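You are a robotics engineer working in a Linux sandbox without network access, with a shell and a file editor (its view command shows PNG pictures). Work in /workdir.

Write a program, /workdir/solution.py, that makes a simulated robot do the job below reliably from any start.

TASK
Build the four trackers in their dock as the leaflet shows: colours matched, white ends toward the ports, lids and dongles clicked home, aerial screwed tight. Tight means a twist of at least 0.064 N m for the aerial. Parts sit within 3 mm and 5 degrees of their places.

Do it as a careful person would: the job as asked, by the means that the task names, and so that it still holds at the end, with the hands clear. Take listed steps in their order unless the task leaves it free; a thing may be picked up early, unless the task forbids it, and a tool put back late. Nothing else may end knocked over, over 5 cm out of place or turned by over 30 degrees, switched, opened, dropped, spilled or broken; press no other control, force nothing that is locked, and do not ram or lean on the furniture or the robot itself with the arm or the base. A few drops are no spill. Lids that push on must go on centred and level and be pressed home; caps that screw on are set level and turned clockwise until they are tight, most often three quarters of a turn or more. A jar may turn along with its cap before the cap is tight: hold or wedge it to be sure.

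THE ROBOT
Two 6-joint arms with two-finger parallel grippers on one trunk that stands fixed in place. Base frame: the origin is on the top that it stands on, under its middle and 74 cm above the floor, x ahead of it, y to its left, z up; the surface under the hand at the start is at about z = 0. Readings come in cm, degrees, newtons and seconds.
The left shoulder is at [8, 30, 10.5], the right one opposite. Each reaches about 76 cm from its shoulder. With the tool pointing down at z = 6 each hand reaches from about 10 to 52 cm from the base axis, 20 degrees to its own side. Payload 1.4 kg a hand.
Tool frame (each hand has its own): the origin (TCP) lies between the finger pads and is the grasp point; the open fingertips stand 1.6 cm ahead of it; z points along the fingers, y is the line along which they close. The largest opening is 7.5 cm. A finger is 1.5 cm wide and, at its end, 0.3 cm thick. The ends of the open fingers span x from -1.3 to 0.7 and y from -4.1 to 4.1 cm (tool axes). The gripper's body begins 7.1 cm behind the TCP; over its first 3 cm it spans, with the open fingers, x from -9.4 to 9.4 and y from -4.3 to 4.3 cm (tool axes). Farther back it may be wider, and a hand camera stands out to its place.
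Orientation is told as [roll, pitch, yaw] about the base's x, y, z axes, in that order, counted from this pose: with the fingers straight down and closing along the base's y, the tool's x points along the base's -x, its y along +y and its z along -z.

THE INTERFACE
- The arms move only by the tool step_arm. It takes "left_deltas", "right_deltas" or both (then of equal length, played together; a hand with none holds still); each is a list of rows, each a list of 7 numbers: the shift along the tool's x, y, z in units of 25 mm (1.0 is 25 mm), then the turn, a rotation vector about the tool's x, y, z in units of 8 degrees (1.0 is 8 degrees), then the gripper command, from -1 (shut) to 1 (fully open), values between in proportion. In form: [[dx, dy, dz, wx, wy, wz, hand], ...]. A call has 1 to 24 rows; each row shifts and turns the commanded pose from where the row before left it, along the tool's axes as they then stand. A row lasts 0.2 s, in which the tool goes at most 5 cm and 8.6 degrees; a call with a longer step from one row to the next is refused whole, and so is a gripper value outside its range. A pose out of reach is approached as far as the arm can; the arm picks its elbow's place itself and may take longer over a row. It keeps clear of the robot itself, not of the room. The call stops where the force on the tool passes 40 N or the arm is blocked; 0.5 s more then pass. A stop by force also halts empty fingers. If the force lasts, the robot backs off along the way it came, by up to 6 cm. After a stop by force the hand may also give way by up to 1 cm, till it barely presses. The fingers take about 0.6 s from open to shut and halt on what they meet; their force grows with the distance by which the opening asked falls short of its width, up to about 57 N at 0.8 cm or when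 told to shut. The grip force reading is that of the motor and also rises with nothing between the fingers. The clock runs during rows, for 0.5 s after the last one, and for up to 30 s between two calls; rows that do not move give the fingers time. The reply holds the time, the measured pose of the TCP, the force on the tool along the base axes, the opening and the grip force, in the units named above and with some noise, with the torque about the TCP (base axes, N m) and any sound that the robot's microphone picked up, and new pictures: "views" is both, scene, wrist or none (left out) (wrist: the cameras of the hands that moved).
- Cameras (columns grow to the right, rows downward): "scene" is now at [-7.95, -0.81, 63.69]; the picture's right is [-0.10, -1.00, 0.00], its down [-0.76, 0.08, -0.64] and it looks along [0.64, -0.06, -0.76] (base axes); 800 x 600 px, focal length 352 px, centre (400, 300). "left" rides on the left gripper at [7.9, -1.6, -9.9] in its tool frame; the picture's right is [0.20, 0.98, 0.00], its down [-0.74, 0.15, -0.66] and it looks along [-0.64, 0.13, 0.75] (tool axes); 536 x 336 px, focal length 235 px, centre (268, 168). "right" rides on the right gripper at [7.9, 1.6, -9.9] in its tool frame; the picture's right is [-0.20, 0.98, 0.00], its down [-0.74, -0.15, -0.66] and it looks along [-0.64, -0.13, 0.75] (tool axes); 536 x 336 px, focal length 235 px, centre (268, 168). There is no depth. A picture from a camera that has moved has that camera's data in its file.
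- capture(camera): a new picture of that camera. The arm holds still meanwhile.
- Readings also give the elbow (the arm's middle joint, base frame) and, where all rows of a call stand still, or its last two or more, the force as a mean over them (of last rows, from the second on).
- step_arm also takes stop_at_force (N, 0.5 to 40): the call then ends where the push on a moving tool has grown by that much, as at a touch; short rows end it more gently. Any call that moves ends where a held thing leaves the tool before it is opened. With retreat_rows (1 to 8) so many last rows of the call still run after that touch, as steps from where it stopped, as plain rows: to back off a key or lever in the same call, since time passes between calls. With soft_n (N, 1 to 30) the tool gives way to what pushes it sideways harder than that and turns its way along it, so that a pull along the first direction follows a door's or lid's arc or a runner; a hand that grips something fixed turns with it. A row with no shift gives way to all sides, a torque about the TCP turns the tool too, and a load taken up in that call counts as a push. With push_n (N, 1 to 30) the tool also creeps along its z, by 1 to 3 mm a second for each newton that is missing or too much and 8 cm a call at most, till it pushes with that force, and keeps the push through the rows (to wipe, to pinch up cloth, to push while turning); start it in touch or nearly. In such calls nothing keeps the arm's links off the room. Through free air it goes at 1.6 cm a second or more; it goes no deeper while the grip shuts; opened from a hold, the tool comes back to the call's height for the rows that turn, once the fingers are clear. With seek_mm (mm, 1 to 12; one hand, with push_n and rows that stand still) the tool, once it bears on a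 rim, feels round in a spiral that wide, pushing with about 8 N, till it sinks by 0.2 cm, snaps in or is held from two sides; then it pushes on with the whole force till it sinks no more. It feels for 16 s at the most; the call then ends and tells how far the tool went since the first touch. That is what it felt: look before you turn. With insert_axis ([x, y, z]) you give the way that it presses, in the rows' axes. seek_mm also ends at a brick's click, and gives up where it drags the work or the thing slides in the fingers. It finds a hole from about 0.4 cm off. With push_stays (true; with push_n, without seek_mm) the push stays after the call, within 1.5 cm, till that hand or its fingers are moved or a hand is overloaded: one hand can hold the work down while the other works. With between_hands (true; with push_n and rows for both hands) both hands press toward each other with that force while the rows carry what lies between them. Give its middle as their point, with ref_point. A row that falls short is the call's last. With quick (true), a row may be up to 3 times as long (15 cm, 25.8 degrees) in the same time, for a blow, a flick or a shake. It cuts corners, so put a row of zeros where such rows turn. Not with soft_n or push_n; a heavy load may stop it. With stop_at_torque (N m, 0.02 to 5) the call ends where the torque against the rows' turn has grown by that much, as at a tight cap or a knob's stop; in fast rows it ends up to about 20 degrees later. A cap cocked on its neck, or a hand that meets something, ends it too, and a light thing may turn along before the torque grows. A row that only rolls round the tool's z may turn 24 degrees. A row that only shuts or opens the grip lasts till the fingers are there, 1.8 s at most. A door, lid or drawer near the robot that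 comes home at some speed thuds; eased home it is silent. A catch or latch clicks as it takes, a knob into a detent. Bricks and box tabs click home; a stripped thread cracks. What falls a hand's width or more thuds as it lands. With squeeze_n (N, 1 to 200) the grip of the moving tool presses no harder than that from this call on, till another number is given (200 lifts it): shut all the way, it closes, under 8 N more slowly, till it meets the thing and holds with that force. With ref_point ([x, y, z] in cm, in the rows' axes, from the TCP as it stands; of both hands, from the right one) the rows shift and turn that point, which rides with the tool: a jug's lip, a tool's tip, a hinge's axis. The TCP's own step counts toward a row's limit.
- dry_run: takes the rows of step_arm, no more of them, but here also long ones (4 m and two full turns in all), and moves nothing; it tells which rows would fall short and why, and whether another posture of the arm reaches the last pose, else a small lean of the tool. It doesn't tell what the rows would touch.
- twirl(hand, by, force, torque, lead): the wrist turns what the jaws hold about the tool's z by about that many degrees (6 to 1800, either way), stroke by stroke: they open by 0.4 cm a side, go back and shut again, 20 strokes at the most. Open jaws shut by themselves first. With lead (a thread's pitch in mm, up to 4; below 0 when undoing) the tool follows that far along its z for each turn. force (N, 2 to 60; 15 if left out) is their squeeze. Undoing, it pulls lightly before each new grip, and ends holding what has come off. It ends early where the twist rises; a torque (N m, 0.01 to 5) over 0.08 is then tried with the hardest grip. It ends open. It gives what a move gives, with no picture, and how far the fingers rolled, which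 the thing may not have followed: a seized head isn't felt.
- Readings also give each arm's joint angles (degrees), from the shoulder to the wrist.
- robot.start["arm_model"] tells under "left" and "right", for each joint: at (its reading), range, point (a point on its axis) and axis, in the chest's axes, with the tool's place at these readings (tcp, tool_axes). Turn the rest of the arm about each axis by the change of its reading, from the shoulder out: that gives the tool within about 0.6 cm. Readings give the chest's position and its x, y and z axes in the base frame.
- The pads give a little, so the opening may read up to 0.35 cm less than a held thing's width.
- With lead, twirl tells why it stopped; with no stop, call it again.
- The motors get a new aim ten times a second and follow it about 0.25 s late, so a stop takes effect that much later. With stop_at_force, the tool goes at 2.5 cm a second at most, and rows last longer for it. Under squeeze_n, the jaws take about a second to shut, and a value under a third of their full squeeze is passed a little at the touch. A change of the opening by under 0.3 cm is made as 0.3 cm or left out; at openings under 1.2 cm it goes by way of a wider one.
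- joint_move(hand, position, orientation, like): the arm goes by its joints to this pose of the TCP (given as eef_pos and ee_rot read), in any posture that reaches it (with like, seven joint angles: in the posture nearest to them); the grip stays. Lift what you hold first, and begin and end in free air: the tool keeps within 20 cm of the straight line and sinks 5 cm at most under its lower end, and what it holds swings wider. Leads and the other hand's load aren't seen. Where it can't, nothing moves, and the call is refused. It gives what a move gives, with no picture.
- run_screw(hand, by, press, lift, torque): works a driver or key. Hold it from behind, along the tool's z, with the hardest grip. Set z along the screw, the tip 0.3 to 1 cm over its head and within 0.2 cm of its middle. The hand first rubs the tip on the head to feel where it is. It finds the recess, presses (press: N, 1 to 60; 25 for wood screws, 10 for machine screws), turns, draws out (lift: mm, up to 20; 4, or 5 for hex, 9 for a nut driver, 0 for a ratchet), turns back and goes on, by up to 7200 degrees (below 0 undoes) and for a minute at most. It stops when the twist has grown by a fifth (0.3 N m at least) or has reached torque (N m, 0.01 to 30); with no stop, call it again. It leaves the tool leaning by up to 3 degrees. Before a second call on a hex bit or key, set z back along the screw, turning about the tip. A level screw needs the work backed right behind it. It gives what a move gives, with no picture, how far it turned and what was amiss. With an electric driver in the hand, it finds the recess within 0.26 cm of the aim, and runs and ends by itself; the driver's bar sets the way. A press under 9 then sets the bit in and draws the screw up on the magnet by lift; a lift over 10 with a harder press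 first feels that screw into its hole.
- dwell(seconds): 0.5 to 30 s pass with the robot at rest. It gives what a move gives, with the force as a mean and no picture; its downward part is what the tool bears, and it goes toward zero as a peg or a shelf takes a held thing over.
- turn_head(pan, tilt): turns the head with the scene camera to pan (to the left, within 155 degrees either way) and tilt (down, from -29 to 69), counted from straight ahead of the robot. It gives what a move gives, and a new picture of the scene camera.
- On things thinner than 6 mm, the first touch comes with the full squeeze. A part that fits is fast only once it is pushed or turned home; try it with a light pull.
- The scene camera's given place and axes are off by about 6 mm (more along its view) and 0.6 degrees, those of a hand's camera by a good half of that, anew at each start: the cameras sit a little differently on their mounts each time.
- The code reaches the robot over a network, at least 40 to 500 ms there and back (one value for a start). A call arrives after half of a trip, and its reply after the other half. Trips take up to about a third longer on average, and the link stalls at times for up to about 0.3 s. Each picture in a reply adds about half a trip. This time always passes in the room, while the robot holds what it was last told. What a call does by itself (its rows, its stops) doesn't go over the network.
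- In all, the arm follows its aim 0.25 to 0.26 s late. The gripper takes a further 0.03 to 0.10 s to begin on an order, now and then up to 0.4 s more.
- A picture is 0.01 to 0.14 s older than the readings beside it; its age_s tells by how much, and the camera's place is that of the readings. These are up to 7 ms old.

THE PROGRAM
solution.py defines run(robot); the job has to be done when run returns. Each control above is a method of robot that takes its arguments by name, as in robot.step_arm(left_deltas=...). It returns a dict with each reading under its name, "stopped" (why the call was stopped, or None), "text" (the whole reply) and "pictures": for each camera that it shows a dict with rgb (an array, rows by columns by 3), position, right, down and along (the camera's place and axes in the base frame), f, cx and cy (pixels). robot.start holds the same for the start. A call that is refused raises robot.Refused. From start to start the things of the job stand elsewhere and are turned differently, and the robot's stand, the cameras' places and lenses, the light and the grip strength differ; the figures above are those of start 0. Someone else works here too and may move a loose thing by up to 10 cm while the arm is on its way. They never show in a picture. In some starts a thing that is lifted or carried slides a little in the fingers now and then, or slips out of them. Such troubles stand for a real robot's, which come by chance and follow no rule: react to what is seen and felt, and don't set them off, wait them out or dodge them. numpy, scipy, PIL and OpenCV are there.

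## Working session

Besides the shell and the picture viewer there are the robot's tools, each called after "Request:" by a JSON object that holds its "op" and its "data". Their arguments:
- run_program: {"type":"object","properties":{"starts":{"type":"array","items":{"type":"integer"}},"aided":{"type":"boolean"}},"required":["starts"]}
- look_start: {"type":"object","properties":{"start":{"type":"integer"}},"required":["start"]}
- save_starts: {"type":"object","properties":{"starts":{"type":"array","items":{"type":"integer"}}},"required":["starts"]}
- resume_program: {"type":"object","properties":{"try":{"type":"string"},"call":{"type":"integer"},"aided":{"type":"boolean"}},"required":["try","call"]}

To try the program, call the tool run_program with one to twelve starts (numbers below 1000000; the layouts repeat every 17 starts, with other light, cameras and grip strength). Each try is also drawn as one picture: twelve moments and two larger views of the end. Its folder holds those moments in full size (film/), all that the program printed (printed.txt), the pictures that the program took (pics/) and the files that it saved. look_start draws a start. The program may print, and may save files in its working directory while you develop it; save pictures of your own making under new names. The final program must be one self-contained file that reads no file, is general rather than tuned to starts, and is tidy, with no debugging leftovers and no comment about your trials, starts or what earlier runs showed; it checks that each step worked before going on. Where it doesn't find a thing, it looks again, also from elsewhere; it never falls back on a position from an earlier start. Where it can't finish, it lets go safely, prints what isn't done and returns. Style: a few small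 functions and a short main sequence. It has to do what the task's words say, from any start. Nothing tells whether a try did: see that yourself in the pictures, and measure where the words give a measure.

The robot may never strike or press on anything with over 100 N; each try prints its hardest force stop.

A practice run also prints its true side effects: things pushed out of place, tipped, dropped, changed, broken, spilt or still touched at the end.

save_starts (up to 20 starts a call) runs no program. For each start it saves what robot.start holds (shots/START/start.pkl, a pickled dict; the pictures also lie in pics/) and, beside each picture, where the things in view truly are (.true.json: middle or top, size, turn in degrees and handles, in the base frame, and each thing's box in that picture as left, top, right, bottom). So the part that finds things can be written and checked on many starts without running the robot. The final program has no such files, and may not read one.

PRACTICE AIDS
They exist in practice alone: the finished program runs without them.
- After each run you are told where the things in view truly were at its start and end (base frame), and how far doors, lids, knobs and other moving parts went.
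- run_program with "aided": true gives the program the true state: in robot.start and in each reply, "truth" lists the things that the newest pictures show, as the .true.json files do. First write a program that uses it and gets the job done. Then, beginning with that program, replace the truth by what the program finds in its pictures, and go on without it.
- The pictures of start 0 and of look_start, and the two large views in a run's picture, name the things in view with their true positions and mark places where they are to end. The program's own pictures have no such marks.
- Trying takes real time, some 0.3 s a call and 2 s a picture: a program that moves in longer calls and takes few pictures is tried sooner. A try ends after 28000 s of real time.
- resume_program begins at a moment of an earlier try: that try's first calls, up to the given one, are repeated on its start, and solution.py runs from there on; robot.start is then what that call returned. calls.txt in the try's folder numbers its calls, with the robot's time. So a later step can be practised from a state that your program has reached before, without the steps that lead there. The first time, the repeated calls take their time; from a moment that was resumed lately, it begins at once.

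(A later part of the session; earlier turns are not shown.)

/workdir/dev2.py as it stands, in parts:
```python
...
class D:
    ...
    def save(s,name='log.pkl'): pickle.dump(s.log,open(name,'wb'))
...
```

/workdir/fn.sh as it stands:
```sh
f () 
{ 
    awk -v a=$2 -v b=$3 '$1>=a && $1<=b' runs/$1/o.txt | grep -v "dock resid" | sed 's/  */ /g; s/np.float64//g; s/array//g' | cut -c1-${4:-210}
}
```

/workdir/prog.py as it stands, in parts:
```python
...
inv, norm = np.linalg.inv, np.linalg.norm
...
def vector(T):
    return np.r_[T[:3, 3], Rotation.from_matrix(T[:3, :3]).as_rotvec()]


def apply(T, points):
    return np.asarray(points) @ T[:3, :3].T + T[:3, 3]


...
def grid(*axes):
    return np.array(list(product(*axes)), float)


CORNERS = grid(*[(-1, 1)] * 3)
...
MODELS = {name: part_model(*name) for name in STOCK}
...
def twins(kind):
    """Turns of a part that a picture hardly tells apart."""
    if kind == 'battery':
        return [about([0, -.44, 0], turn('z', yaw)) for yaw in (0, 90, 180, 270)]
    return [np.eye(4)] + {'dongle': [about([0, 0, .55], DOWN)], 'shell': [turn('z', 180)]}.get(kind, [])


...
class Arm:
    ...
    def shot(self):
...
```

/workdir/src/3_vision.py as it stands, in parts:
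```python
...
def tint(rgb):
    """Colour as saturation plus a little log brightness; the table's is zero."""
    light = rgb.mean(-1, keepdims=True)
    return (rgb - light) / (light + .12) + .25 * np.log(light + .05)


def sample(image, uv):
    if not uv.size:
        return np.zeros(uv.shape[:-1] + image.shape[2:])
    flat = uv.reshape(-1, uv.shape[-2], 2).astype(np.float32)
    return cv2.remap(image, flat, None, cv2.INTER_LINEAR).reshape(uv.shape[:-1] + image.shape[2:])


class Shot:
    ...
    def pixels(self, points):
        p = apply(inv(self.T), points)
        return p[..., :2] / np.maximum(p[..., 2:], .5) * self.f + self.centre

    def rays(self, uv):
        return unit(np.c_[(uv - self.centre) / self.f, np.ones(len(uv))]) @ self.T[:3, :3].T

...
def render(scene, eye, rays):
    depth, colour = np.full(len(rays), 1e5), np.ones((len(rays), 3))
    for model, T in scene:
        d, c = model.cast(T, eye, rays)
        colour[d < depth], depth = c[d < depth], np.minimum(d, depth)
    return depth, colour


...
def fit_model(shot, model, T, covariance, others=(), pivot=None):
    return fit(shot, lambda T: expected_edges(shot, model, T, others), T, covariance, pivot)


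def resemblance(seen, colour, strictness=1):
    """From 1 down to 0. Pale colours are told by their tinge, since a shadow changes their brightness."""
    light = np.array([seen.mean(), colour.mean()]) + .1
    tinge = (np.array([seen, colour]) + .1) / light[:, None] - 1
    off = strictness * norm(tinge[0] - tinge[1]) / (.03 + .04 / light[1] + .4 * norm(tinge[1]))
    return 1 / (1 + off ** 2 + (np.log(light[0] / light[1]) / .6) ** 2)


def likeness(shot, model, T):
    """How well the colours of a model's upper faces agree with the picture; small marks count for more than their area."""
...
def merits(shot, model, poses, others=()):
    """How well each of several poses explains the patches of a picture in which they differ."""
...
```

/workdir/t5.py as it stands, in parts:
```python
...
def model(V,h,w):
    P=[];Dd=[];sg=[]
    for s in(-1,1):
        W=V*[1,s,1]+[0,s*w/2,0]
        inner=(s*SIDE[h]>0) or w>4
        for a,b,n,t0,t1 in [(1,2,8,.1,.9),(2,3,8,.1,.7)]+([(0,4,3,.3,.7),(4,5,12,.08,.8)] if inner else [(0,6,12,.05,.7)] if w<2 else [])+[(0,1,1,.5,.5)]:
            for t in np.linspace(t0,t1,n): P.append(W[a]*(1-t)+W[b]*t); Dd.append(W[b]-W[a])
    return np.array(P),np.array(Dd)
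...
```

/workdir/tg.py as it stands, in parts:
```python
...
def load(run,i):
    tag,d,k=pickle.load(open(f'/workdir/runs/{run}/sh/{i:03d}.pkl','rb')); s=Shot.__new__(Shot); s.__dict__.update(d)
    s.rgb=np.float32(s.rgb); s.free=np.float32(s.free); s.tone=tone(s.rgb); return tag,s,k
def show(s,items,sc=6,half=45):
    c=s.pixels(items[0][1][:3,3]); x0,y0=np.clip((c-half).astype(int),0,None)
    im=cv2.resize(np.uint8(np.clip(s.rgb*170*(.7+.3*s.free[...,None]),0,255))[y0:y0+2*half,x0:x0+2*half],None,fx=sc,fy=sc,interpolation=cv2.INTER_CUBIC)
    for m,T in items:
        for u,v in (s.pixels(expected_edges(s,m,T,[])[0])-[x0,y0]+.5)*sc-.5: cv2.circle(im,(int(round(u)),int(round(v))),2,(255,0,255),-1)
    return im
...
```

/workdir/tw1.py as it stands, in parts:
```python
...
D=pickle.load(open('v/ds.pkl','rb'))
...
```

```bash
cd /workdir; grep -h INSPECT runs/045*/o.txt runs/044*/o.txt | cut -c1-190 | head -60; cat sm.py; cat t9.py
```

```text
  77   262  INSPECT ('aerial', None) ok agreed 0.90 mm [0.7, -0.9, 1.0] deg [0.3, 0.2, 0.0] no truth im17
 465  1527  INSPECT ('shell', 'blue') ok agreed 0.90 mm [0.4, -0.4, -0.8] deg [0.6, 0.2, 0.4] TRUE off [1.1, 1.0, 0.8] yaw 1 tilt 0 im110
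 515  1678  INSPECT ('shell', 'green') ok agreed 0.81 mm [0.6, -0.2, -0.4] deg [0.5, -0.6, -0.1] TRUE off [0.4, 0.9, 0.8] yaw 0 tilt 0 im125
 562  1806  INSPECT ('shell', 'yellow') ok agreed 0.99 mm [0.2, -0.2, -1.1] deg [-0.0, 0.5, 0.0] TRUE off [0.5, -0.4, 0.8] yaw 0 tilt 0 im138
 578  1847  INSPECT ('shell', 'red') ok agreed 0.97 mm [-0.5, 0.4, -0.5] deg [-0.0, 0.6, 0.2] TRUE off [-0.0, 0.4, 0.8] yaw 0 tilt 0 im144
 627  1986  INSPECT ('battery', None) ok agreed 1.00 mm [1.2, 1.4, -0.9] deg [0.2, 0.2, -0.3] TRUE off [1.0, 2.0, 0.1] yaw 0 tilt 0 im159
 696  2182  INSPECT ('battery', None) ok agreed 0.75 mm [-0.2, -0.7, -0.2] deg [0.1, -0.0, 0.4] TRUE off [0.1, 0.9, 0.1] yaw 1 tilt 0 im180
 747  2343  INSPECT ('battery', None) ok agreed 0.88 mm [0.8, 0.8, -0.5] deg [0.2, -0.4, -0.1] TRUE off [0.4, 0.6, 0.1] yaw 0 tilt 0 im197
 880  2795  INSPECT ('battery', None) ok agreed 0.97 mm [-1.1, 0.3, -0.1] deg [0.0, -0.5, -0.3] TRUE off [-0.3, 0.4, 0.1] yaw 0 tilt 0 im237
 929  2946  INSPECT ('lid', None) ok agreed 1.00 mm [0.3, 0.3, -0.6] deg [0.2, 0.7, -0.0] TRUE off [-0.0, 0.2, -0.0] yaw 0 tilt 0 im254
 973  3064  INSPECT ('lid', None) ok agreed 0.98 mm [-0.8, -0.5, -0.5] deg [-0.0, 0.6, 0.1] TRUE off [0.4, 0.9, -0.0] yaw 0 tilt 0 im265
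1079  3376  INSPECT ('lid', None) ok agreed 1.00 mm [-0.8, -0.5, -0.6] deg [0.1, 0.5, 0.1] TRUE off [0.7, 0.6, -0.0] yaw 0 tilt 0 im290
  45   160  INSPECT ('aerial', None) ok agreed 0.91 mm [-0.9, -0.8, 1.0] deg [0.1, -0.1, -0.0] TRUE off [-0.6, -0.4, 4.5] yaw 16 tilt 0 im7
 226   759  INSPECT ('shell', 'blue') ok agreed 0.92 mm [0.3, -0.5, -1.2] deg [0.4, 0.2, -0.1] TRUE off [0.6, -1.0, 0.8] yaw 0 tilt 0 im53
 299   957  INSPECT ('shell', 'green') ok agreed 0.91 mm [0.0, 0.3, -0.4] deg [0.6, 0.4, 0.2] TRUE off [0.4, -0.2, 0.8] yaw 0 tilt 0 im72
 336  1065  INSPECT ('shell', 'yellow') ok agreed 0.93 mm [-0.7, -0.6, -1.1] deg [0.3, -0.1, -0.0] TRUE off [-0.5, -1.5, 0.8] yaw 0 tilt 0 im83
 379  1176  INSPECT ('shell', 'red') ok agreed 0.91 mm [0.4, -0.3, -0.7] deg [-0.1, -0.1, -0.3] TRUE off [0.5, -1.5, 0.8] yaw 0 tilt 0 im95
 393  1213  INSPECT ('battery', None) ok agreed 1.00 mm [1.0, -1.1, -0.5] deg [0.3, 0.3, 0.2] TRUE off [0.9, -1.0, 0.1] yaw 0 tilt 0 im101
 445  1351  INSPECT ('battery', None) ok agreed 0.94 mm [-0.1, 1.4, -0.4] deg [-0.1, 0.2, -0.1] TRUE off [-0.4, 0.7, 0.1] yaw 0 tilt 0 im116
 484  1463  INSPECT ('battery', None) ok agreed 0.97 mm [1.4, -0.2, 0.1] deg [-0.0, -0.0, -0.2] TRUE off [0.5, 0.7, 0.1] yaw 0 tilt 0 im127
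 540  1594  INSPECT ('battery', None) ok agreed 0.95 mm [1.3, 0.5, 0.5] deg [0.3, 0.2, -0.2] TRUE off [0.5, 0.5, 0.1] yaw 0 tilt 0 im142
 578  1704  INSPECT ('lid', None) ok agreed 1.00 mm [0.4, 0.5, -0.9] deg [-0.1, -0.5, 0.2] TRUE off [0.4, -0.0, -0.0] yaw -180 tilt 0 im153
  56   190  INSPECT ('aerial', None) ok TRUE off [0.2, -0.7, 4.5] yaw 94 tilt 0
  85   349  INSPECT ('shell', 'red') ok TRUE off [0.9, -0.1, 0.8] yaw 0 tilt 0
 220   733  INSPECT ('shell', 'yellow') ok TRUE off [0.4, -0.5, 0.8] yaw 0 tilt 0
 235   776  INSPECT ('shell', 'green') ok TRUE off [-0.6, 1.2, 0.8] yaw 0 tilt 0
 252   819  INSPECT ('shell', 'blue') ok TRUE off [-0.3, 1.5, 0.8] yaw 0 tilt 0
 282   905  INSPECT ('battery', None) ok TRUE off [-0.0, -0.2, 0.1] yaw 0 tilt 0
 313   986  INSPECT ('battery', None) ok TRUE off [-0.5, -0.6, 0.1] yaw -180 tilt 180
 329  1026  INSPECT ('battery', None) ok TRUE off [-0.7, 1.8, 0.1] yaw 0 tilt 0
 357  1098  INSPECT ('battery', None) ok TRUE off [-0.6, 0.7, 0.1] yaw 0 tilt 0
 372  1134  INSPECT ('lid', None) ok TRUE off [0.9, -0.1, -0.0] yaw -180 tilt 0
 387  1172  INSPECT ('lid', None) ok TRUE off [0.4, -0.5, -0.0] yaw -180 tilt 0
 404  1214  INSPECT ('lid', None) ok TRUE off [0.7, -0.3, -0.0] yaw -180 tilt 0
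 424  1256  INSPECT ('lid', None) ok TRUE off [-0.3, 1.5, -0.0] yaw 0 tilt 0
 464  1337  INSPECT ('dongle', 'red') ok TRUE off [-1.2, 0.1, -0.0] yaw 0 tilt 0
  46   166  INSPECT ('aerial', None) ok no truth
  81   335  INSPECT ('shell', 'green') ok TRUE off [-0.9, 0.8, 0.8] yaw 0 tilt 0
  94   369  INSPECT ('shell', 'yellow') ok TRUE off [0.2, 0.3, 0.8] yaw 0 tilt 0
 121   441  INSPECT ('shell', 'blue') ok TRUE off [-0.3, -0.1, 0.8] yaw 0 tilt 0
 138   481  INSPECT ('shell', 'red') ok TRUE off [-0.6, 0.2, 0.8] yaw 0 tilt 0
 152   517  INSPECT ('battery', None) ok TRUE off [0.6, 0.4, 0.1] yaw 0 tilt 0
 166   551  INSPECT ('battery', None) ok TRUE off [-0.2, 0.3, 0.1] yaw 0 tilt 0
 195   622  INSPECT ('battery', None) ok TRUE off [1.0, -1.5, 0.1] yaw 0 tilt 0
 210   665  INSPECT ('battery', None) ok TRUE off [-0.8, 1.2, 0.1] yaw 0 tilt 0
 228   714  INSPECT ('lid', None) ok TRUE off [-0.1, -0.4, -0.0] yaw -180 tilt 0
 243   750  INSPECT ('lid', None) ok TRUE off [-0.0, -0.7, -0.0] yaw -1 tilt 0
 273   825  INSPECT ('lid', None) ok TRUE off [-0.5, -1.1, -0.0] yaw -180 tilt 0
 289   865  INSPECT ('lid', None) ok TRUE off [0.4, -0.0, -0.0] yaw -180 tilt 0
 319   929  INSPECT ('dongle', 'green') ok TRUE off [0.8, 0.1, -0.0] yaw 0 tilt 2
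 351   993  INSPECT ('dongle', 'yellow') ok TRUE off [0.0, 0.0, -0.0] yaw 0 tilt 1
 475  1329  INSPECT ('dongle', 'blue') ok TRUE off [0.5, -0.6, -0.0] yaw 0 tilt 1
 530  1441  INSPECT ('dongle', 'red') ok TRUE off [0.4, 0.7, -0.0] yaw 0 tilt 1
  49   158  INSPECT ('aerial', None) ok TRUE off [0.0, 0.0, 4.5] yaw 0 tilt 0
  75   331  INSPECT ('shell', 'blue') ok TRUE off [-0.0, 0.0, 0.8] yaw 0 tilt 0
  90   372  INSPECT ('shell', 'green') ok TRUE off [1.0, -1.0, 0.8] yaw 0 tilt 0
 105   415  INSPECT ('shell', 'yellow') ok TRUE off [1.0, -1.0, 0.8] yaw 0 tilt 0
 120   456  INSPECT ('shell', 'red') ok TRUE off [-0.0, -2.0, 0.8] yaw 0 tilt 0
 134   495  INSPECT ('battery', None) ok TRUE off [-0.0, -1.0, 0.1] yaw 0 tilt 0
 149   535  INSPECT ('battery', None) ok TRUE off [-1.0, 0.0, 0.1] yaw 0 tilt 0
"""summary of runs: sm.py run [pattern]"""
import sys,glob,re
pat=sys.argv[2] if len(sys.argv)>2 else r'!!|INSPECT|feel_in False|click|> (?!twirl)|tilt in hand|ASIDE|explore|END|not seen'
for d in sorted(glob.glob(f'/workdir/runs/{sys.argv[1]}*')):
    print('##',d.split('/')[-1]); last=''
    for l in open(d+'/o.txt'):
        if re.search(pat,l):
            m=re.search(r'!! \w+ (.*)',l)
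            if m and m[1]==last: continue
            last=m[1] if m else ''
            print(re.sub(' +',' ',l.strip())[:200])
from tg import *
import glob,os,time
def events(pat):
    for d in sorted(glob.glob(f'runs/{pat}*')):
        run=d.split('/')[1]; ev={}
        for l in open(d+'/o.txt'):
            if 'FALLEN' in l: yield run,[int(w[2:]) for w in l.split() if w.startswith('im')]
def one(run,ids,ims=None):
    L=[load(run,i) for i in ids]; k=L[0][2]; shots=[x[1] for x in L]; name=k['name']
    scene=[(DOCK if n=='dock' else MODELS[n],T) for n,T in k['scene']]; keep={}
    sp=prog.search_pose
    def f(*a): keep['r']=sp(*a); return keep['r']
    prog.search_pose=f; t0=time.time(); r=prog.fallen(shots,scene,name,k['near']); prog.search_pose=sp; T=r.T if r else keep['r'][0]
    tr=min([t for t in k['truth'] if name[0] in t['name'] and 'holder' not in t['name'] and (not name[1] or name[1] in t['name'])],key=lambda t:norm(np.array(t['centre'])-T[:3,3]),default=None)
    tilt=np.degrees(np.arccos(T[2,2].clip(-1,1))); e=(np.array(tr['centre'])-T[:3,3])*10 if tr else np.zeros(3); tt=tr['tilt'] if tr else -1
    dy=(tr['yaw']-yaw_of(T)+180)%360-180 if tr and abs(tilt-90)>30 else 0
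    if name[0]=='lid': dy=(dy+90)%180-90
    bad=r is None or norm(e[:2])>6 or abs(e[2])>3 or (tr and abs(tt-tilt)>8) or (abs(dy)>8 and name[0]!='aerial')
    if bad or ALL: print(run[:3],run[-3:],ids[0],name[0][:4],'%.1fs m%.2f'%(time.time()-t0,keep['r'][1]),'NONE' if not r else 'P' if r.perched else 't',e.round().astype(int).tolist(),'tilt %d/%.0f dyaw %.0f'%(tt,tilt,dy),'BAD' if bad else '',flush=True)
    if ims is not None: ims+=[show(s,[(MODELS[name],T)],3,45) for s in shots]
    return bad
ALL=False
if __name__=='__main__':
    if len(sys.argv)>2:
        ims=[]; ALL=True
        for run,ids in events(sys.argv[1]):
            if str(ids[0]) in sys.argv[2:]: one(run,ids,ims)
        save(ims,'v/a.png',6)
    else:
        R=[one(*e) for e in events(sys.argv[1])]; print(sum(map(bool,R)),'bad of',len(R))
```

```bash
cd /workdir; . ./fn.sh; ls runs | tail -12; f 044_start234 351 476 170 | grep -v "dock resid" | head -90
```

```text
040_start209
040_start215
040_start219
041_start4
042_start4
043_start4
044_start224
044_start226
044_start234
044_start236
045_start221
045_start222
```

```bash
cd /workdir; cat fn.sh; awk '$1>=351 && $1<=476' runs/044_start234/o.txt | grep -v "dock resid" | sed 's/  */ /g' | cut -c1-210 | head -90
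```

```text
f () 
{ 
    awk -v a=$2 -v b=$3 '$1>=a && $1<=b' runs/$1/o.txt | grep -v "dock resid" | sed 's/  */ /g; s/np.float64//g; s/array//g' | cut -c1-${4:-210}
}
```

```bash
cd /workdir; . ./fn.sh; for r in 044_start224 044_start226 044_start234 044_start236; do echo $r; tail -2 runs/$r/o.txt | cut -c1-200; grep -c "Trying again" runs/$r/o.txt; done; f 044_start226 351 476 190 | head -100
```

```text
044_start224

 483  1396    END real 704s
8
044_start226
 530  1441  INSPECT ('dongle', 'red') ok TRUE off [0.4, 0.7, -0.0] yaw 0 tilt 1
 531  1444 END real 701s
5
044_start234
 203   742 recover
 203   742 END real 424s
5
044_start236
 560  1814  INSPECT ('dongle', 'blue') ok no truth
 561  1818 END real 834s
4
 351 993 INSPECT ('dongle', 'yellow') ok TRUE off [0.0, 0.0, -0.0] yaw 0 tilt 1
 351 993 === install ('dongle', 'blue') 10.5 real 462s
 351 993 plan 2.3s right ('dongle', 'blue') [ 57.8 -46.3 0.7] q0.80 yaw 270 tilt -31 -31 cost 23.9 ASIDE SLANT [27. -3.]
 352 1001 notice im90 gone [] new []
 352 1001 plan 2.4s right ('dongle', 'blue') [ 56.7 -46.4 0.7] q0.74 yaw 0 tilt -8 -8 cost 15.8 ASIDE SLANT [27. 0.]
 353 1008 notice im91 gone [(('dongle', 'blue'), ([ 57., -46.]))] new []
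 359 1026 survey 2 dock mm [-0.2, 0.5, 0.0] deg [0.0, 0.0, -0.2] rac:0.83 rdon:0.70
 359 1026 explore; lacks [('dongle', 'blue')]
 360 1034 notice im92 gone [] new []
 360 1034 explored 2 rac:0.83 rdon:0.70
 360 1034 explore; lacks [('dongle', 'blue')]
 361 1036 notice im93 gone [] new []
 361 1036 explored 2 rac:0.83 rdon:0.70
 361 1036 explore; lacks [('dongle', 'blue')]
 362 1038 notice im94 gone [] new []
 362 1038 explored 2 rac:0.83 rdon:0.70
 362 1038 explore; lacks [('dongle', 'blue')]
 363 1042 notice im95 gone [] new []
 363 1042 explored 2 rac:0.66 rdon:0.70
 363 1042 explore; lacks [('dongle', 'blue')]
 364 1045 notice im96 gone [] new []
 364 1045 explored 2 rac:0.78 rdon:0.70
 364 1045 explore; lacks [('dongle', 'blue')]
 365 1048 notice im97 gone [] new [(('dongle', 'blue'), ([ 57., -47.]), (0.59))]
 365 1048 explored 3 rac:0.72 bdon:0.59 rdon:0.70
 365 1048 plan 2.1s right ('dongle', 'blue') [ 56.6 -46.5 0.6] q0.59 yaw 90 tilt -24 -24 cost 15.4 ASIDE [22. -3.]
 366 1054 notice im98 gone [] new []
 366 1054 plan 1.3s right ('dongle', 'blue') [ 56.8 -46.3 0.6] q0.65 yaw 90 tilt -38 -38 cost 20.9 ASIDE [22. -3.]
 367 1057 notice im99 gone [] new []
 367 1057 plan 2.2s right ('dongle', 'blue') [ 58. -46.3 0.7] q0.77 yaw 270 tilt -31 -31 cost 23.7 ASIDE SLANT [29.5 3. ]
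 368 1061 notice im100 gone [] new []
 368 1061 plan 2.1s right ('dongle', 'blue') [ 56.6 -46.5 0.7] q0.75 yaw 90 tilt -38 -38 cost 19.3 ASIDE [22. 0.]
 369 1065 notice im101 gone [] new []
 369 1065 !! approach it is never where it was seen
 369 1065 !! install it is never where it was seen
 369 1065 PRINT Trying again: it is never where it was seen.
 369 1065 recover
 378 1085 survey 3 dock mm [-0.2, 0.4, 0.0] deg [0.0, 0.0, -0.2] rac:0.84 bdon:0.77 rdon:0.70
 378 1085 === install ('dongle', 'blue') 10.5 real 517s
 378 1085 plan 0.4s right ('dongle', 'blue') [ 57.6 -46.2 0.8] q0.77 yaw 90 tilt 57 -8 cost 6.0 [10.5 4.4]
 379 1094 notice im102 gone [] new []
 379 1094 plan 2.0s right ('dongle', 'blue') [ 56.5 -46.5 0.7] q0.72 yaw 90 tilt -31 -31 cost 17.9 ASIDE [24.5 0. ]
 380 1098 notice im103 gone [] new []
 381 1100 straddle q0.65 mm [-2.6, -0.5, 9.9] deg [0.0, 179.3, 0.2] im104
 381 1100 !! straddle it is not under the hand
 381 1100 !! take it is not under the hand
 381 1100 !! install it is not under the hand
 381 1100 PRINT Trying again: it is not under the hand.
 381 1100 recover
 390 1120 survey 3 dock mm [-0.1, 0.5, 0.0] deg [0.0, 0.0, -0.2] rac:0.84 bdon:0.77 rdon:0.70
 390 1120 === install ('dongle', 'blue') 10.5 real 535s
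 390 1120 plan 1.1s right ('dongle', 'blue') [ 56.5 -46.3 0.7] q0.77 yaw 90 tilt -31 -31 cost 16.9 ASIDE [24.5 3. ]
 391 1129 notice im105 gone [] new []
 392 1131 straddle q0.66 mm [-0.5, -0.5, 10.2] deg [-0.0, 179.8, 0.2] im106
 392 1131 !! straddle it is not under the hand
 392 1131 !! take it is not under the hand
 392 1131 !! install it is not under the hand
 392 1131 PRINT Trying again: it is not under the hand.
 392 1131 recover
 401 1152 survey 3 dock mm [-0.1, 0.5, 0.0] deg [0.0, 0.0, -0.2] rac:0.82 bdon:0.78 rdon:0.70
 401 1152 === install ('dongle', 'blue') 10.5 real 551s
 401 1152 plan 2.2s right ('dongle', 'blue') [ 56.5 -46.5 0.7] q0.78 yaw 90 tilt -31 -31 cost 21.1 ASIDE [27. 3.]
 402 1162 notice im107 gone [] new []
 403 1165 straddle q0.61 mm [-0.3, -0.2, 10.3] deg [-0.0, 179.8, 0.1] im108
 403 1165 !! straddle it is not under the hand
 403 1165 !! take it is not under the hand
 403 1165 !! install it is not under the hand
 403 1165 PRINT Trying again: it is not under the hand.
 403 1165 recover
 412 1185 survey 3 dock mm [-0.1, 0.5, 0.0] deg [0.0, 0.0, -0.2] rac:0.82 bdon:0.80 rdon:0.70
 412 1185 === install ('dongle', 'blue') 10.5 real 569s
 412 1185 plan 2.0s right ('dongle', 'blue') [ 56.6 -46.5 0.7] q0.80 yaw 90 tilt -38 -38 cost 24.4 ASIDE [27. 0.]
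 413 1196 notice im109 gone [] new []
 413 1196 plan 0.3s right ('dongle', 'blue') [ 57.6 -46.3 0.7] q0.74 yaw 90 tilt 57 0 cost 8.9 [10.5 4.4]
 414 1197 notice im110 gone [] new []
 414 1197 plan 1.3s right ('dongle', 'blue') [ 56.6 -46.3 0.7] q0.77 yaw 90 tilt -31 -31 cost 17.4 ASIDE [27. 0.]
 415 1200 notice im111 gone [] new []
 416 1202 straddle q0.64 mm [-2.9, -0.3, 10.0] deg [0.1, 179.6, 0.1] im112
 416 1202 !! straddle it is not under the hand
 416 1202 !! take it is not under the hand
 416 1202 !! install it is not under the hand
 416 1202 PRINT Trying again: it is not under the hand.
 416 1202 recover
 425 1222 survey 3 dock mm [-0.1, 0.5, 0.0] deg [0.0, 0.0, -0.2] rac:0.83 bdon:0.76 rdon:0.70
 425 1222 === install ('dongle', 'blue') 10.5 real 590s
 425 1222 plan 1.6s right ('dongle', 'blue') [ 56.6 -46.3 0.7] q0.76 yaw 90 tilt -24 -24 cost 24.7 ASIDE SLANT [24.5 3. ]
 426 1233 notice im113 gone [] new []
 427 1235 straddle q0.59 mm [0.1, -0.1, -0.1] deg [0.1, 0.2, 0.0] im114
 433 1242 straddle moved mm [0.1, -0.1, -0.1] deg [0.1, 0.2, 0.0] true-est [-0.2, 1.8, -0.8] yaw 105/105 tilt 90 landed mm [0.7, 0.2, 0.7] deg [0.1, 0.3, 0.1]
 435 1245 took w 1.72 of 2.26 40.4
 435 1245 set down [24.5 3. 0.59]
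 441 1259 plan 0.5s right ('dongle', 'blue') [24.5 3. 0.6] q1.00 yaw 90 tilt 66 -8 cost 8.1 [10.5 4.4]
 443 1266 notice im115 gone [] new []
 444 1269 straddle q0.80 mm [-0.0, -0.1, 0.9] deg [0.0, 0.0, 0.0] im116
 446 1272 straddle moved mm [-0.0, -0.1, 0.9] deg [0.0, 0.0, 0.0] true-est [-0.2, 0.9, 0.2] yaw 59/59 tilt 90 landed mm [0.4, -0.2, -1.2] deg [-0.1, -0.3, 0.2]
 448 1274 took w 1.70 of 1.78 40.0
 462 1298 touch True 6
 463 1299 gauge 0.81 mm [-0.3, -16.5, 15.8] deg [-69.7, -0.3, 0.1] im117 held [0.51 0.03 2.86] tilt -4
 465 1304 sight 1.00 mm [-0.0, -0.3, -0.0] deg [-0.8, -0.0, -0.0] true-est in dock [-0.3, 0.8, 0.0] tilt 2/1 im118 
 466 1307 sight 0.96 mm [0.0, 0.1, 0.0] deg [0.2, -0.0, -0.0] true-est in dock [-0.2, 1.6, -0.5] tilt 1/0 im119 
```

```bash
cd /workdir; cat m.py tg.py; python3 m.py 044_start226 3 0.5 102 103 104 105 106 114
```

```text
import sys,cv2,numpy as np
"""m.py run cols scale ids... -> v/a.png"""
run,cols,sc=sys.argv[1],int(sys.argv[2]),float(sys.argv[3]); import glob
d=glob.glob(f'/workdir/runs/{run}*')[0]
ims=[cv2.resize(cv2.imread(f'{d}/ov/{int(i):03d}.jpg'),None,fx=sc,fy=sc,interpolation=cv2.INTER_AREA) for i in sys.argv[4:]]
from vis import save
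save([i[...,::-1] for i in ims],'/workdir/v/a.png',cols)
import sys,pickle
from prog import *
import prog
from vis import save
np.set_printoptions(precision=2,suppress=True,linewidth=200)
def load(run,i):
    tag,d,k=pickle.load(open(f'/workdir/runs/{run}/sh/{i:03d}.pkl','rb')); s=Shot.__new__(Shot); s.__dict__.update(d)
    s.rgb=np.float32(s.rgb); s.free=np.float32(s.free); s.tone=tone(s.rgb); return tag,s,k
def show(s,items,sc=6,half=45):
    c=s.pixels(items[0][1][:3,3]); x0,y0=np.clip((c-half).astype(int),0,None)
    im=cv2.resize(np.uint8(np.clip(s.rgb*170*(.7+.3*s.free[...,None]),0,255))[y0:y0+2*half,x0:x0+2*half],None,fx=sc,fy=sc,interpolation=cv2.INTER_CUBIC)
    for m,T in items:
        for u,v in (s.pixels(expected_edges(s,m,T,[])[0])-[x0,y0]+.5)*sc-.5: cv2.circle(im,(int(round(u)),int(round(v))),2,(255,0,255),-1)
    return im
if __name__=='__main__':
    tag,s,k=load(sys.argv[1],int(sys.argv[2])); m=MODELS[k['name']]; D=k['dock']; oth=[(DOCK,D)]+[(MODELS[n],D@T) for n,T in k['fitted']]; ims=[]
    for T,sp,pv in k['guesses']:
        F,a,_=fit_model(s,m,T,sp,oth,pv); print('%.0f -> %.0f agreed %.2f moved %.2f'%(tilt_of(inv(k['tool'])@T),tilt_of(inv(k['tool'])@F),a,apart(F,T)[0]),(inv(k['tool'])@F)[:3,3]); ims.append(show(s,[(m,F)],4))
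    save(ims,'v/a.png',4)
```

View /workdir/v/a.png

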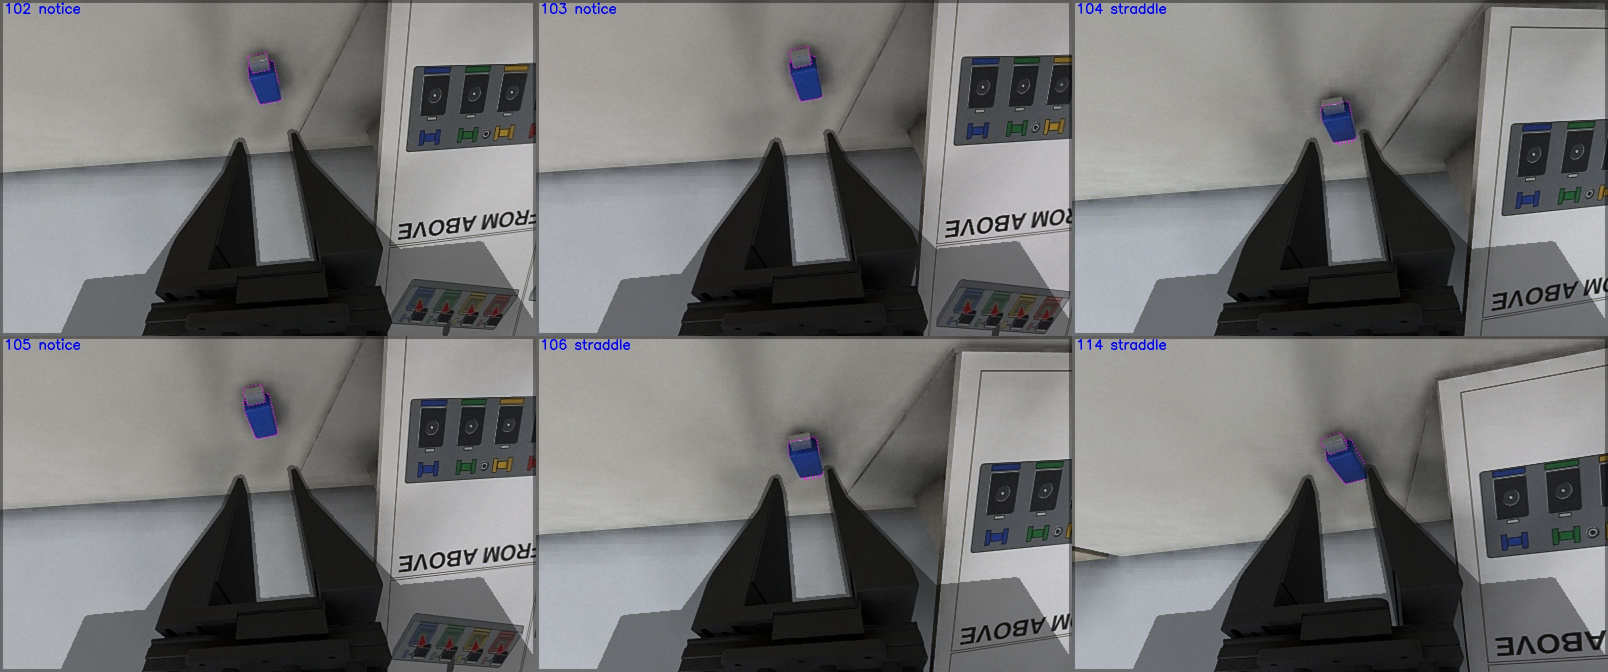

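```bash
cd /workdir; export OMP_NUM_THREADS=1; cat > t11.py <<'E'
from tg import *
ims=[]
for i in (104,106,112,114):
    tag,s,k=load('044_start226',i); m=MODELS[k['name']]
    T,a,_=fit_model(s,m,k['T'],k['cov']); poses=[T@t for t in twins('dongle')]
    print(i,'agreed %.2f'%a,vector(inv(k['T'])@T),merits(s,m,poses),likeness(s,m,T))
    corners = np.vstack([s.pixels(apply(T, CORNERS * m.half)) for T in poses])
    uv = grid(*np.linspace(corners.min(0) - 5, corners.max(0) + 5, 60).T)
    uv= uv[sample(s.free, uv[None])[0] > .99]; seen=sample(s.rgb, uv[None])[0]
    colours = np.stack([render([(m, T)], s.T[:3, 3], s.rays(uv))[1] for T in poses], 1)
    bare = (colours == 1).all((1, 2)) & (seen.min(1) > .75 * seen.max(1)); table=np.median(seen[bare],0); print(' table',table)
    for patch in np.unique(colours, axis=0):
        here = seen[(colours == patch).all((1, 2))]
        if (patch[0]!=patch[1]).any(): print('  ',patch[0],patch[1],len(here),np.median(here,0)/table,np.array([resemblance(np.median(here, 0) / table, c, 2.2) for c in patch]))
    ims+=[show(s,[(m,T)],5,35) for T in poses]
save(ims,'v/a.png',4)
E
python3 t11.py
```

```text
104 agreed 0.55 [-0.24 -0.04 -0.14  0.   -0.01  0.  ] [-3.58 -2.52] 0.6853142116380052
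 table [0.68 0.69 0.67]
   [0.62 0.64 0.68] [0.2  0.35 0.84] 200 [0.61 0.67 0.88] [0.06 0.1 ]
   [0.62 0.64 0.68] [1. 1. 1.] 139 [0.87 0.88 0.88] [0.4  0.95]
   [1. 1. 1.] [0.62 0.64 0.68] 35 [1.06 1.07 1.1 ] [0.55 0.51]
106 agreed 0.61 [-0.05 -0.03 -0.1   0.   -0.   -0.  ] [-3.51 -2.56] 0.7024581841562509
 table [0.69 0.69 0.67]
   [0.62 0.64 0.68] [0.2  0.35 0.84] 200 [0.62 0.67 0.88] [0.07 0.1 ]
   [0.62 0.64 0.68] [1. 1. 1.] 139 [0.87 0.87 0.88] [0.46 0.87]
   [1. 1. 1.] [0.62 0.64 0.68] 35 [1.09 1.1  1.15] [0.41 0.53]
112 agreed 0.54 [-0.28 -0.02 -0.1   0.   -0.   -0.  ] [-3.59 -2.61] 0.6937228948392726
 table [0.69 0.68 0.67]
   [0.62 0.64 0.68] [0.2  0.35 0.84] 198 [0.62 0.68 0.88] [0.07 0.09]
   [0.62 0.64 0.68] [1. 1. 1.] 139 [0.88 0.89 0.89] [0.43 0.89]
   [1. 1. 1.] [0.62 0.64 0.68] 35 [1.09 1.11 1.16] [0.37 0.54]
114 agreed 0.55 [ 0.01 -0.01 -0.01  0.    0.    0.  ] [-2.57 -3.01] 0.8014640711823355
 table [0.67 0.67 0.65]
   [0.62 0.64 0.68] [0.2  0.35 0.84] 126 [0.7  0.75 0.93] [0.12 0.08]
   [0.62 0.64 0.68] [1. 1. 1.] 146 [0.82 0.83 0.84] [0.49 0.8 ]
   [1. 1. 1.] [0.62 0.64 0.68] 38 [1.08 1.08 1.09] [0.93 0.38]
```

View /workdir/v/a.png

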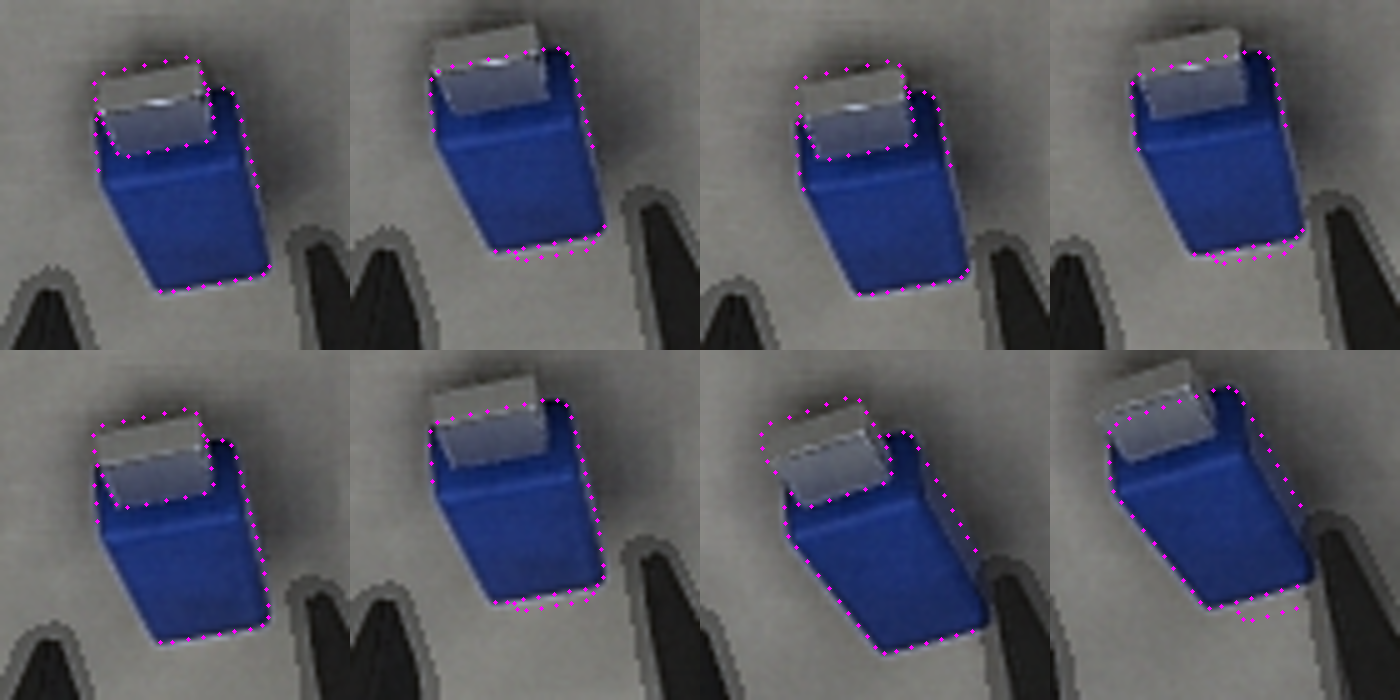

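```bash
cd /workdir; cat ds.py tw4.py ed.py; ls -la *.pkl /tmp/*.pkl 2>/dev/null
```

```text
"""data set of small crops with true poses, for the which-way-round test"""
from tb import *
from tv2 import tname
import json,os
def handmask(p,h,w=3.9):
    Tl=camT(p)@inv(MOUNT[h])
    hand=[(FINGER[part]+[0,y,0])*[1,s_,1] for y in (w,) for s_ in (-1,1) for part in ([0,1,2,4,5,6],[2,3,5,6])]+[[[x,y,z] for x,z in ((1,-6.5),(0,-14)) for y in (-6.5,6.5)]]
    return [apply(Tl,x) for x in hand]
def crop(shot,T):
    u,v=shot.pixels(T[:3,3]).astype(int); a,b=max(0,u-70),max(0,v-70)
    s=Shot.__new__(Shot); s.T,s.f,s.centre=shot.T,shot.f,shot.centre-[a,b]; s.rgb=shot.rgb[b:v+70,a:u+70].copy(); s.free=shot.free[b:v+70,a:u+70].copy(); s.tone=tone(s.rgb); return s
def add(out,kind,tag,shot,th,far,dt):
    for t in th:
        n=tname(t)
        if not n or n[0] not in('dongle','battery','shell') or t['centre'][2]>1.05 or (n[0]=='dongle' and t['centre'][2]>.65): continue
        T=shift(*t['centre'])@turn('z',t['yaw'])@(turn('x',90) if n[0]=='dongle' else np.eye(4))
        if norm(shot.T[:3,3]-T[:3,3])<far and shot.shows(apply(T,MODELS[n].points))>.8:
            T2,a,_=fit_model(shot,MODELS[n],T,dt)
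            if a>.5 and likeness(shot,MODELS[n],T2)>.3: out.append((kind,tag,crop(shot,T2),T2,n))
if __name__=='__main__':
    out=[]
    for s in range(17):
        V=views(s); th=truths(s)
        for i in(4,5,6): add(out,'head',s,shot_of(V[i]),th,115,doubt(.7,.7,.15,1,1,3))
    for d in sorted(glob.glob('shots/*/start.pkl')):
        r=pickle.load(open(d,'rb'))
        for h in SIDE:
            p=r['pictures'][h]; t=json.load(open(os.path.dirname(d)+f'/pics/000_{h}.true.json')); t=t if isinstance(t,list) else t['things']
            add(out,'start',d.split('/')[1],Shot(p,lambda p=p:camT(p),handmask(p,h)),t,34,doubt(1.2,1.2,.3,2,2,4))
    for f in sorted(glob.glob('runs/*/sh/*.pkl')):
        tag,s,k=load(f)
        if tag in('straddle','notice') or tag=='sight' and rng.random()<.3: add(out,'near',f[5:],s,k['truth'],30,doubt(.4,.4,.15,1,1,2))
    pickle.dump(out,open('v/ds.pkl','wb'))
    from collections import Counter; print(Counter((o[0],o[4][0]) for o in out))
from tw1 import *
import time
for part in('dongle','battery','shell'):
    for kind in('head','start','near'):
        I=[i for i,d in enumerate(D) if d[0]==kind and d[4][0]==part]; t=time.time()
        r=np.array([(lambda c:c[0]-c[1:].max())(merits(D[i][2],MODELS[D[i][4]],[D[i][3]@tw for tw in twins(part)])) for i in I])
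        print(' ',part,kind,len(r),'margin',np.sort(r)[:8],np.median(r).round(2),np.array(I)[np.argsort(r)[:4]],'%.3f'%((time.time()-t)/len(I)))
def sub(f,a,b,n=1):
    s=open('/workdir/src/'+f).read(); assert s.count(a)>=1,(f,a); assert n!=1 or s.count(a)==1,(f,a,s.count(a)); open('/workdir/src/'+f,'w').write(s.replace(a,b))
def between(f,a,b,new):
    s=open('/workdir/src/'+f).read(); i=s.index(a); j=s.index(b,i) if b else len(s); open('/workdir/src/'+f,'w').write(s[:i]+new+s[j:])
G,TH,V,A,C,P,W='1_geometry.py','2_things.py','3_vision.py','4_arm.py','5_cell.py','6_plan.py','7_work.py'
-rw-r--r-- 1 agent agent  1082 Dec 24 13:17 Ts.pkl
-rw-r--r-- 1 agent agent   839 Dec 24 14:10 aer.pkl
-rw-r--r-- 1 agent agent 85144 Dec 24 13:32 cal1.pkl
-rw-r--r-- 1 agent agent 85144 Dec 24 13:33 cal9.pkl
-rw-r--r-- 1 agent agent   976 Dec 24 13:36 state1.pkl
```

```bash
cd /workdir; export OMP_NUM_THREADS=1; time python3 ds.py 2>&1 | tail -3; python3 tw4.py
```

```text
Counter({('head', 'battery'): 184, ('near', 'battery'): 181, ('head', 'shell'): 177, ('head', 'dongle'): 132, ('near', 'dongle'): 106, ('near', 'shell'): 106, ('start', 'dongle'): 32, ('start', 'battery'): 30, ('start', 'shell'): 28})
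  dongle head 132 margin [-0.33 -0.27 -0.26 -0.22 -0.14 -0.12 -0.03  0.01] 1.0 [217 228 272 260] 0.009
  dongle start 32 margin [1.01 1.22 1.23 1.29 1.39 1.43 1.48 1.52] 2.56 [505 546 555 582] 0.009
  dongle near 106 margin [-1.63 -1.61 -1.43 -1.24 -1.17 -0.21 -0.17 -0.08] 3.08 [831 829 834 832] 0.008
  battery head 184 margin [0.31 0.59 0.61 0.68 0.76 0.87 0.93 0.95] 1.71 [333 332 330 239] 0.019
  battery start 30 margin [1.19 1.28 1.45 1.58 2.09 2.1  2.14 2.27] 2.8 [533 497 554 510] 0.018
  battery near 181 margin [-4.22 -0.22 -0.18  0.78  0.78  0.79  0.86  0.91] 2.63 [796 922 851 674] 0.018
  shell head 177 margin [0.8  0.94 1.06 1.21 1.29 1.46 1.46 1.52] 4.43 [240 387 248 338] 0.012
  shell start 28 margin [ 5.22  5.87  8.54  9.31  9.78 10.73 10.74 10.79] 11.72 [526 580 552 537] 0.012
  shell near 106 margin [0.84 0.84 1.53 1.9  2.43 3.45 5.18 6.78] 15.94 [975 973 974 885] 0.011
real	0m50.888s
user	0m45.269s
sys	0m4.651s
```

```bash
cd /workdir; export OMP_NUM_THREADS=1; cat > t12.py <<'E'
from tw1 import *
def patches(shot, model, poses):
    corners = np.vstack([shot.pixels(apply(T, CORNERS * model.half)) for T in poses])
    uv = grid(*np.linspace(corners.min(0) - 5, corners.max(0) + 5, 60).T)
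    uv, area = uv[sample(shot.free, uv[None])[0] > .99], np.prod(uv[61] - uv[0])
    seen = sample(shot.rgb, uv[None])[0]
    colours = np.stack([render([(model, T)], shot.T[:3, 3], shot.rays(uv))[1] for T in poses], 1)
    bare = (colours == 1).all((1, 2)) & (seen.min(1) > .75 * seen.max(1))
    table = np.median(seen[bare], 0) if bare.any() else 1
    return [(patch,np.median(seen[h],0)/table,h.sum()/(h.sum()+40/area)) for patch in np.unique(colours, axis=0) for h in [(colours==patch).all((1,2))]]
P=[patches(d[2],MODELS[d[4]],[d[3]@tw for tw in twins(d[4][0])]) for d in D]
def ev(k,plug,parts=('dongle',)):
    for part in parts:
      for kind in('head','start','near'):
        I=[i for i,d in enumerate(D) if d[0]==kind and d[4][0]==part]; r=[]
        for i in I:
            c=0
            for patch,seen,w in P[i]:
                patch=np.array([p*plug if abs(p[0]-.62)+abs(p[1]-.64)<.001 else p for p in patch])
                c=c+w*(np.log([resemblance(seen,p,2.2) for p in patch])-k*np.minimum(norm(tint(seen)-tint(patch),axis=1),.6)**2)
            r.append(c[0]-c[1:].max())
        r=np.array(r); print(k,plug,part,kind,len(r),np.sort(r)[:8],np.median(r).round(2),np.array(I)[np.argsort(r)[:4]])
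for k in (0,4,8,14):
    for plug in (1,1.15): ev(k,plug)
ev(8,1,('battery','shell'))
E
python3 t12.py
```

```text
0 1 dongle head 132 [-0.33 -0.27 -0.26 -0.22 -0.14 -0.12 -0.03  0.01] 1.0 [217 228 272 260]
0 1 dongle start 32 [1.01 1.22 1.23 1.29 1.39 1.43 1.48 1.52] 2.56 [505 546 555 582]
0 1 dongle near 106 [-1.63 -1.61 -1.43 -1.24 -1.17 -0.21 -0.17 -0.08] 3.08 [831 829 834 832]
0 1.15 dongle head 132 [-0.35 -0.32 -0.32 -0.26 -0.16 -0.14 -0.04 -0.03] 0.99 [217 228 272 260]
0 1.15 dongle start 32 [0.88 1.07 1.22 1.27 1.36 1.56 1.59 1.61] 2.68 [505 546 555 582]
0 1.15 dongle near 106 [-1.82 -1.72 -1.6  -1.41 -1.32 -0.29 -0.26 -0.21] 3.24 [831 829 834 832]
4 1 dongle head 132 [-0.15 -0.07  0.    0.02  0.09  0.21  0.22  0.23] 1.2 [217 272 260 410]
4 1 dongle start 32 [1.34 1.39 1.4  1.46 1.49 1.52 1.85 2.02] 2.95 [509 551 555 496]
4 1 dongle near 106 [-0.9  -0.57 -0.3  -0.11 -0.04 -0.03  0.15  0.25] 3.77 [829 831 834 832]
4 1.15 dongle head 132 [-0.19 -0.17 -0.07 -0.03  0.02  0.13  0.18  0.19] 1.17 [217 272 260 410]
4 1.15 dongle start 32 [1.33 1.4  1.55 1.61 1.66 1.71 1.78 1.94] 3.14 [555 516 509 551]
4 1.15 dongle near 106 [-1.05 -0.75 -0.47 -0.27 -0.17 -0.01  0.04  0.28] 3.87 [829 831 834 832]
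8 1 dongle head 132 [0.03 0.12 0.16 0.18 0.22 0.24 0.29 0.42] 1.44 [217 272 302 410]
8 1 dongle start 32 [1.24 1.27 1.34 1.56 1.56 1.59 1.9  2.04] 3.19 [509 551 496 495]
8 1 dongle near 106 [-0.25 -0.2  -0.1  -0.07  0.37  0.5   0.83  0.99] 4.66 [632 829 699 838]
8 1.15 dongle head 132 [-0.02 -0.02  0.07  0.1   0.12  0.18  0.28  0.39] 1.4 [272 217 302 410]
8 1.15 dongle start 32 [1.43 1.45 1.5  1.53 1.64 1.69 1.98 2.01] 3.25 [555 516 509 551]
8 1.15 dongle near 106 [-0.38 -0.36 -0.06 -0.05  0.33  0.67  0.79  0.86] 4.68 [829 632 838 699]
14 1 dongle head 132 [0.25 0.28 0.3  0.35 0.4  0.42 0.52 0.54] 1.79 [348 302 217 360]
14 1 dongle start 32 [1.08 1.1  1.15 1.62 1.74 1.81 1.83 1.99] 4.45 [551 509 496 495]
14 1 dongle near 106 [-0.85 -0.54 -0.28 -0.18  0.73  0.86  1.02  1.11] 5.94 [632 838 682 699]
14 1.15 dongle head 132 [0.15 0.18 0.19 0.22 0.3  0.33 0.41 0.49] 1.73 [302 348 272 217]
14 1.15 dongle start 32 [1.42 1.44 1.52 1.55 1.58 1.75 1.78 2.04] 4.28 [551 509 516 496]
14 1.15 dongle near 106 [-0.97 -0.57 -0.11  0.32  0.62  1.06  1.29  1.32] 6.07 [632 838 699 682]
8 1 battery head 184 [0.29 0.53 0.67 0.73 0.9  0.95 1.04 1.04] 2.22 [333 332 330 239]
8 1 battery start 30 [1.25 1.3  1.32 1.37 1.8  2.04 2.23 2.5 ] 4.37 [533 510 497 554]
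8 1 battery near 181 [-8.23 -0.04  0.08  0.62  0.76  0.93  1.    1.16] 3.74 [796 922 851 814]
8 1 shell head 177 [1.56 1.87 2.28 2.36 2.64 2.69 2.72 2.88] 8.57 [387 240 338 248]
8 1 shell start 28 [ 8.22  9.76 15.26 17.44 18.47 18.54 18.93 19.2 ] 20.68 [526 580 552 537]
8 1 shell near 106 [-0.21 -0.04  1.53  3.72  4.69  5.76  9.62 10.94] 29.0 [975 973 974 885]
```

```bash
cd /workdir; export OMP_NUM_THREADS=1; cat > t13.py <<'E'
from tw1 import *
from tg import show,save
I=[632,829,699,838,682,975,973,922]
for i in I: print(i,D[i][1],D[i][4])
save([show(D[i][2],[(MODELS[D[i][4]],D[i][3])],3,50) for i in I],'v/a.png',4)
E
python3 t13.py
```

```text
632 031_start1/sh/136.pkl ('dongle', 'red')
829 044_start226/sh/079.pkl ('dongle', 'blue')
699 040_start207/sh/042.pkl ('dongle', 'green')
838 044_start226/sh/124.pkl ('dongle', 'red')
682 039_start2/sh/069.pkl ('dongle', 'green')
975 045_start222/sh/276.pkl ('shell', 'green')
973 045_start222/sh/269.pkl ('shell', 'green')
922 045_start221/sh/140.pkl ('battery', None)
```

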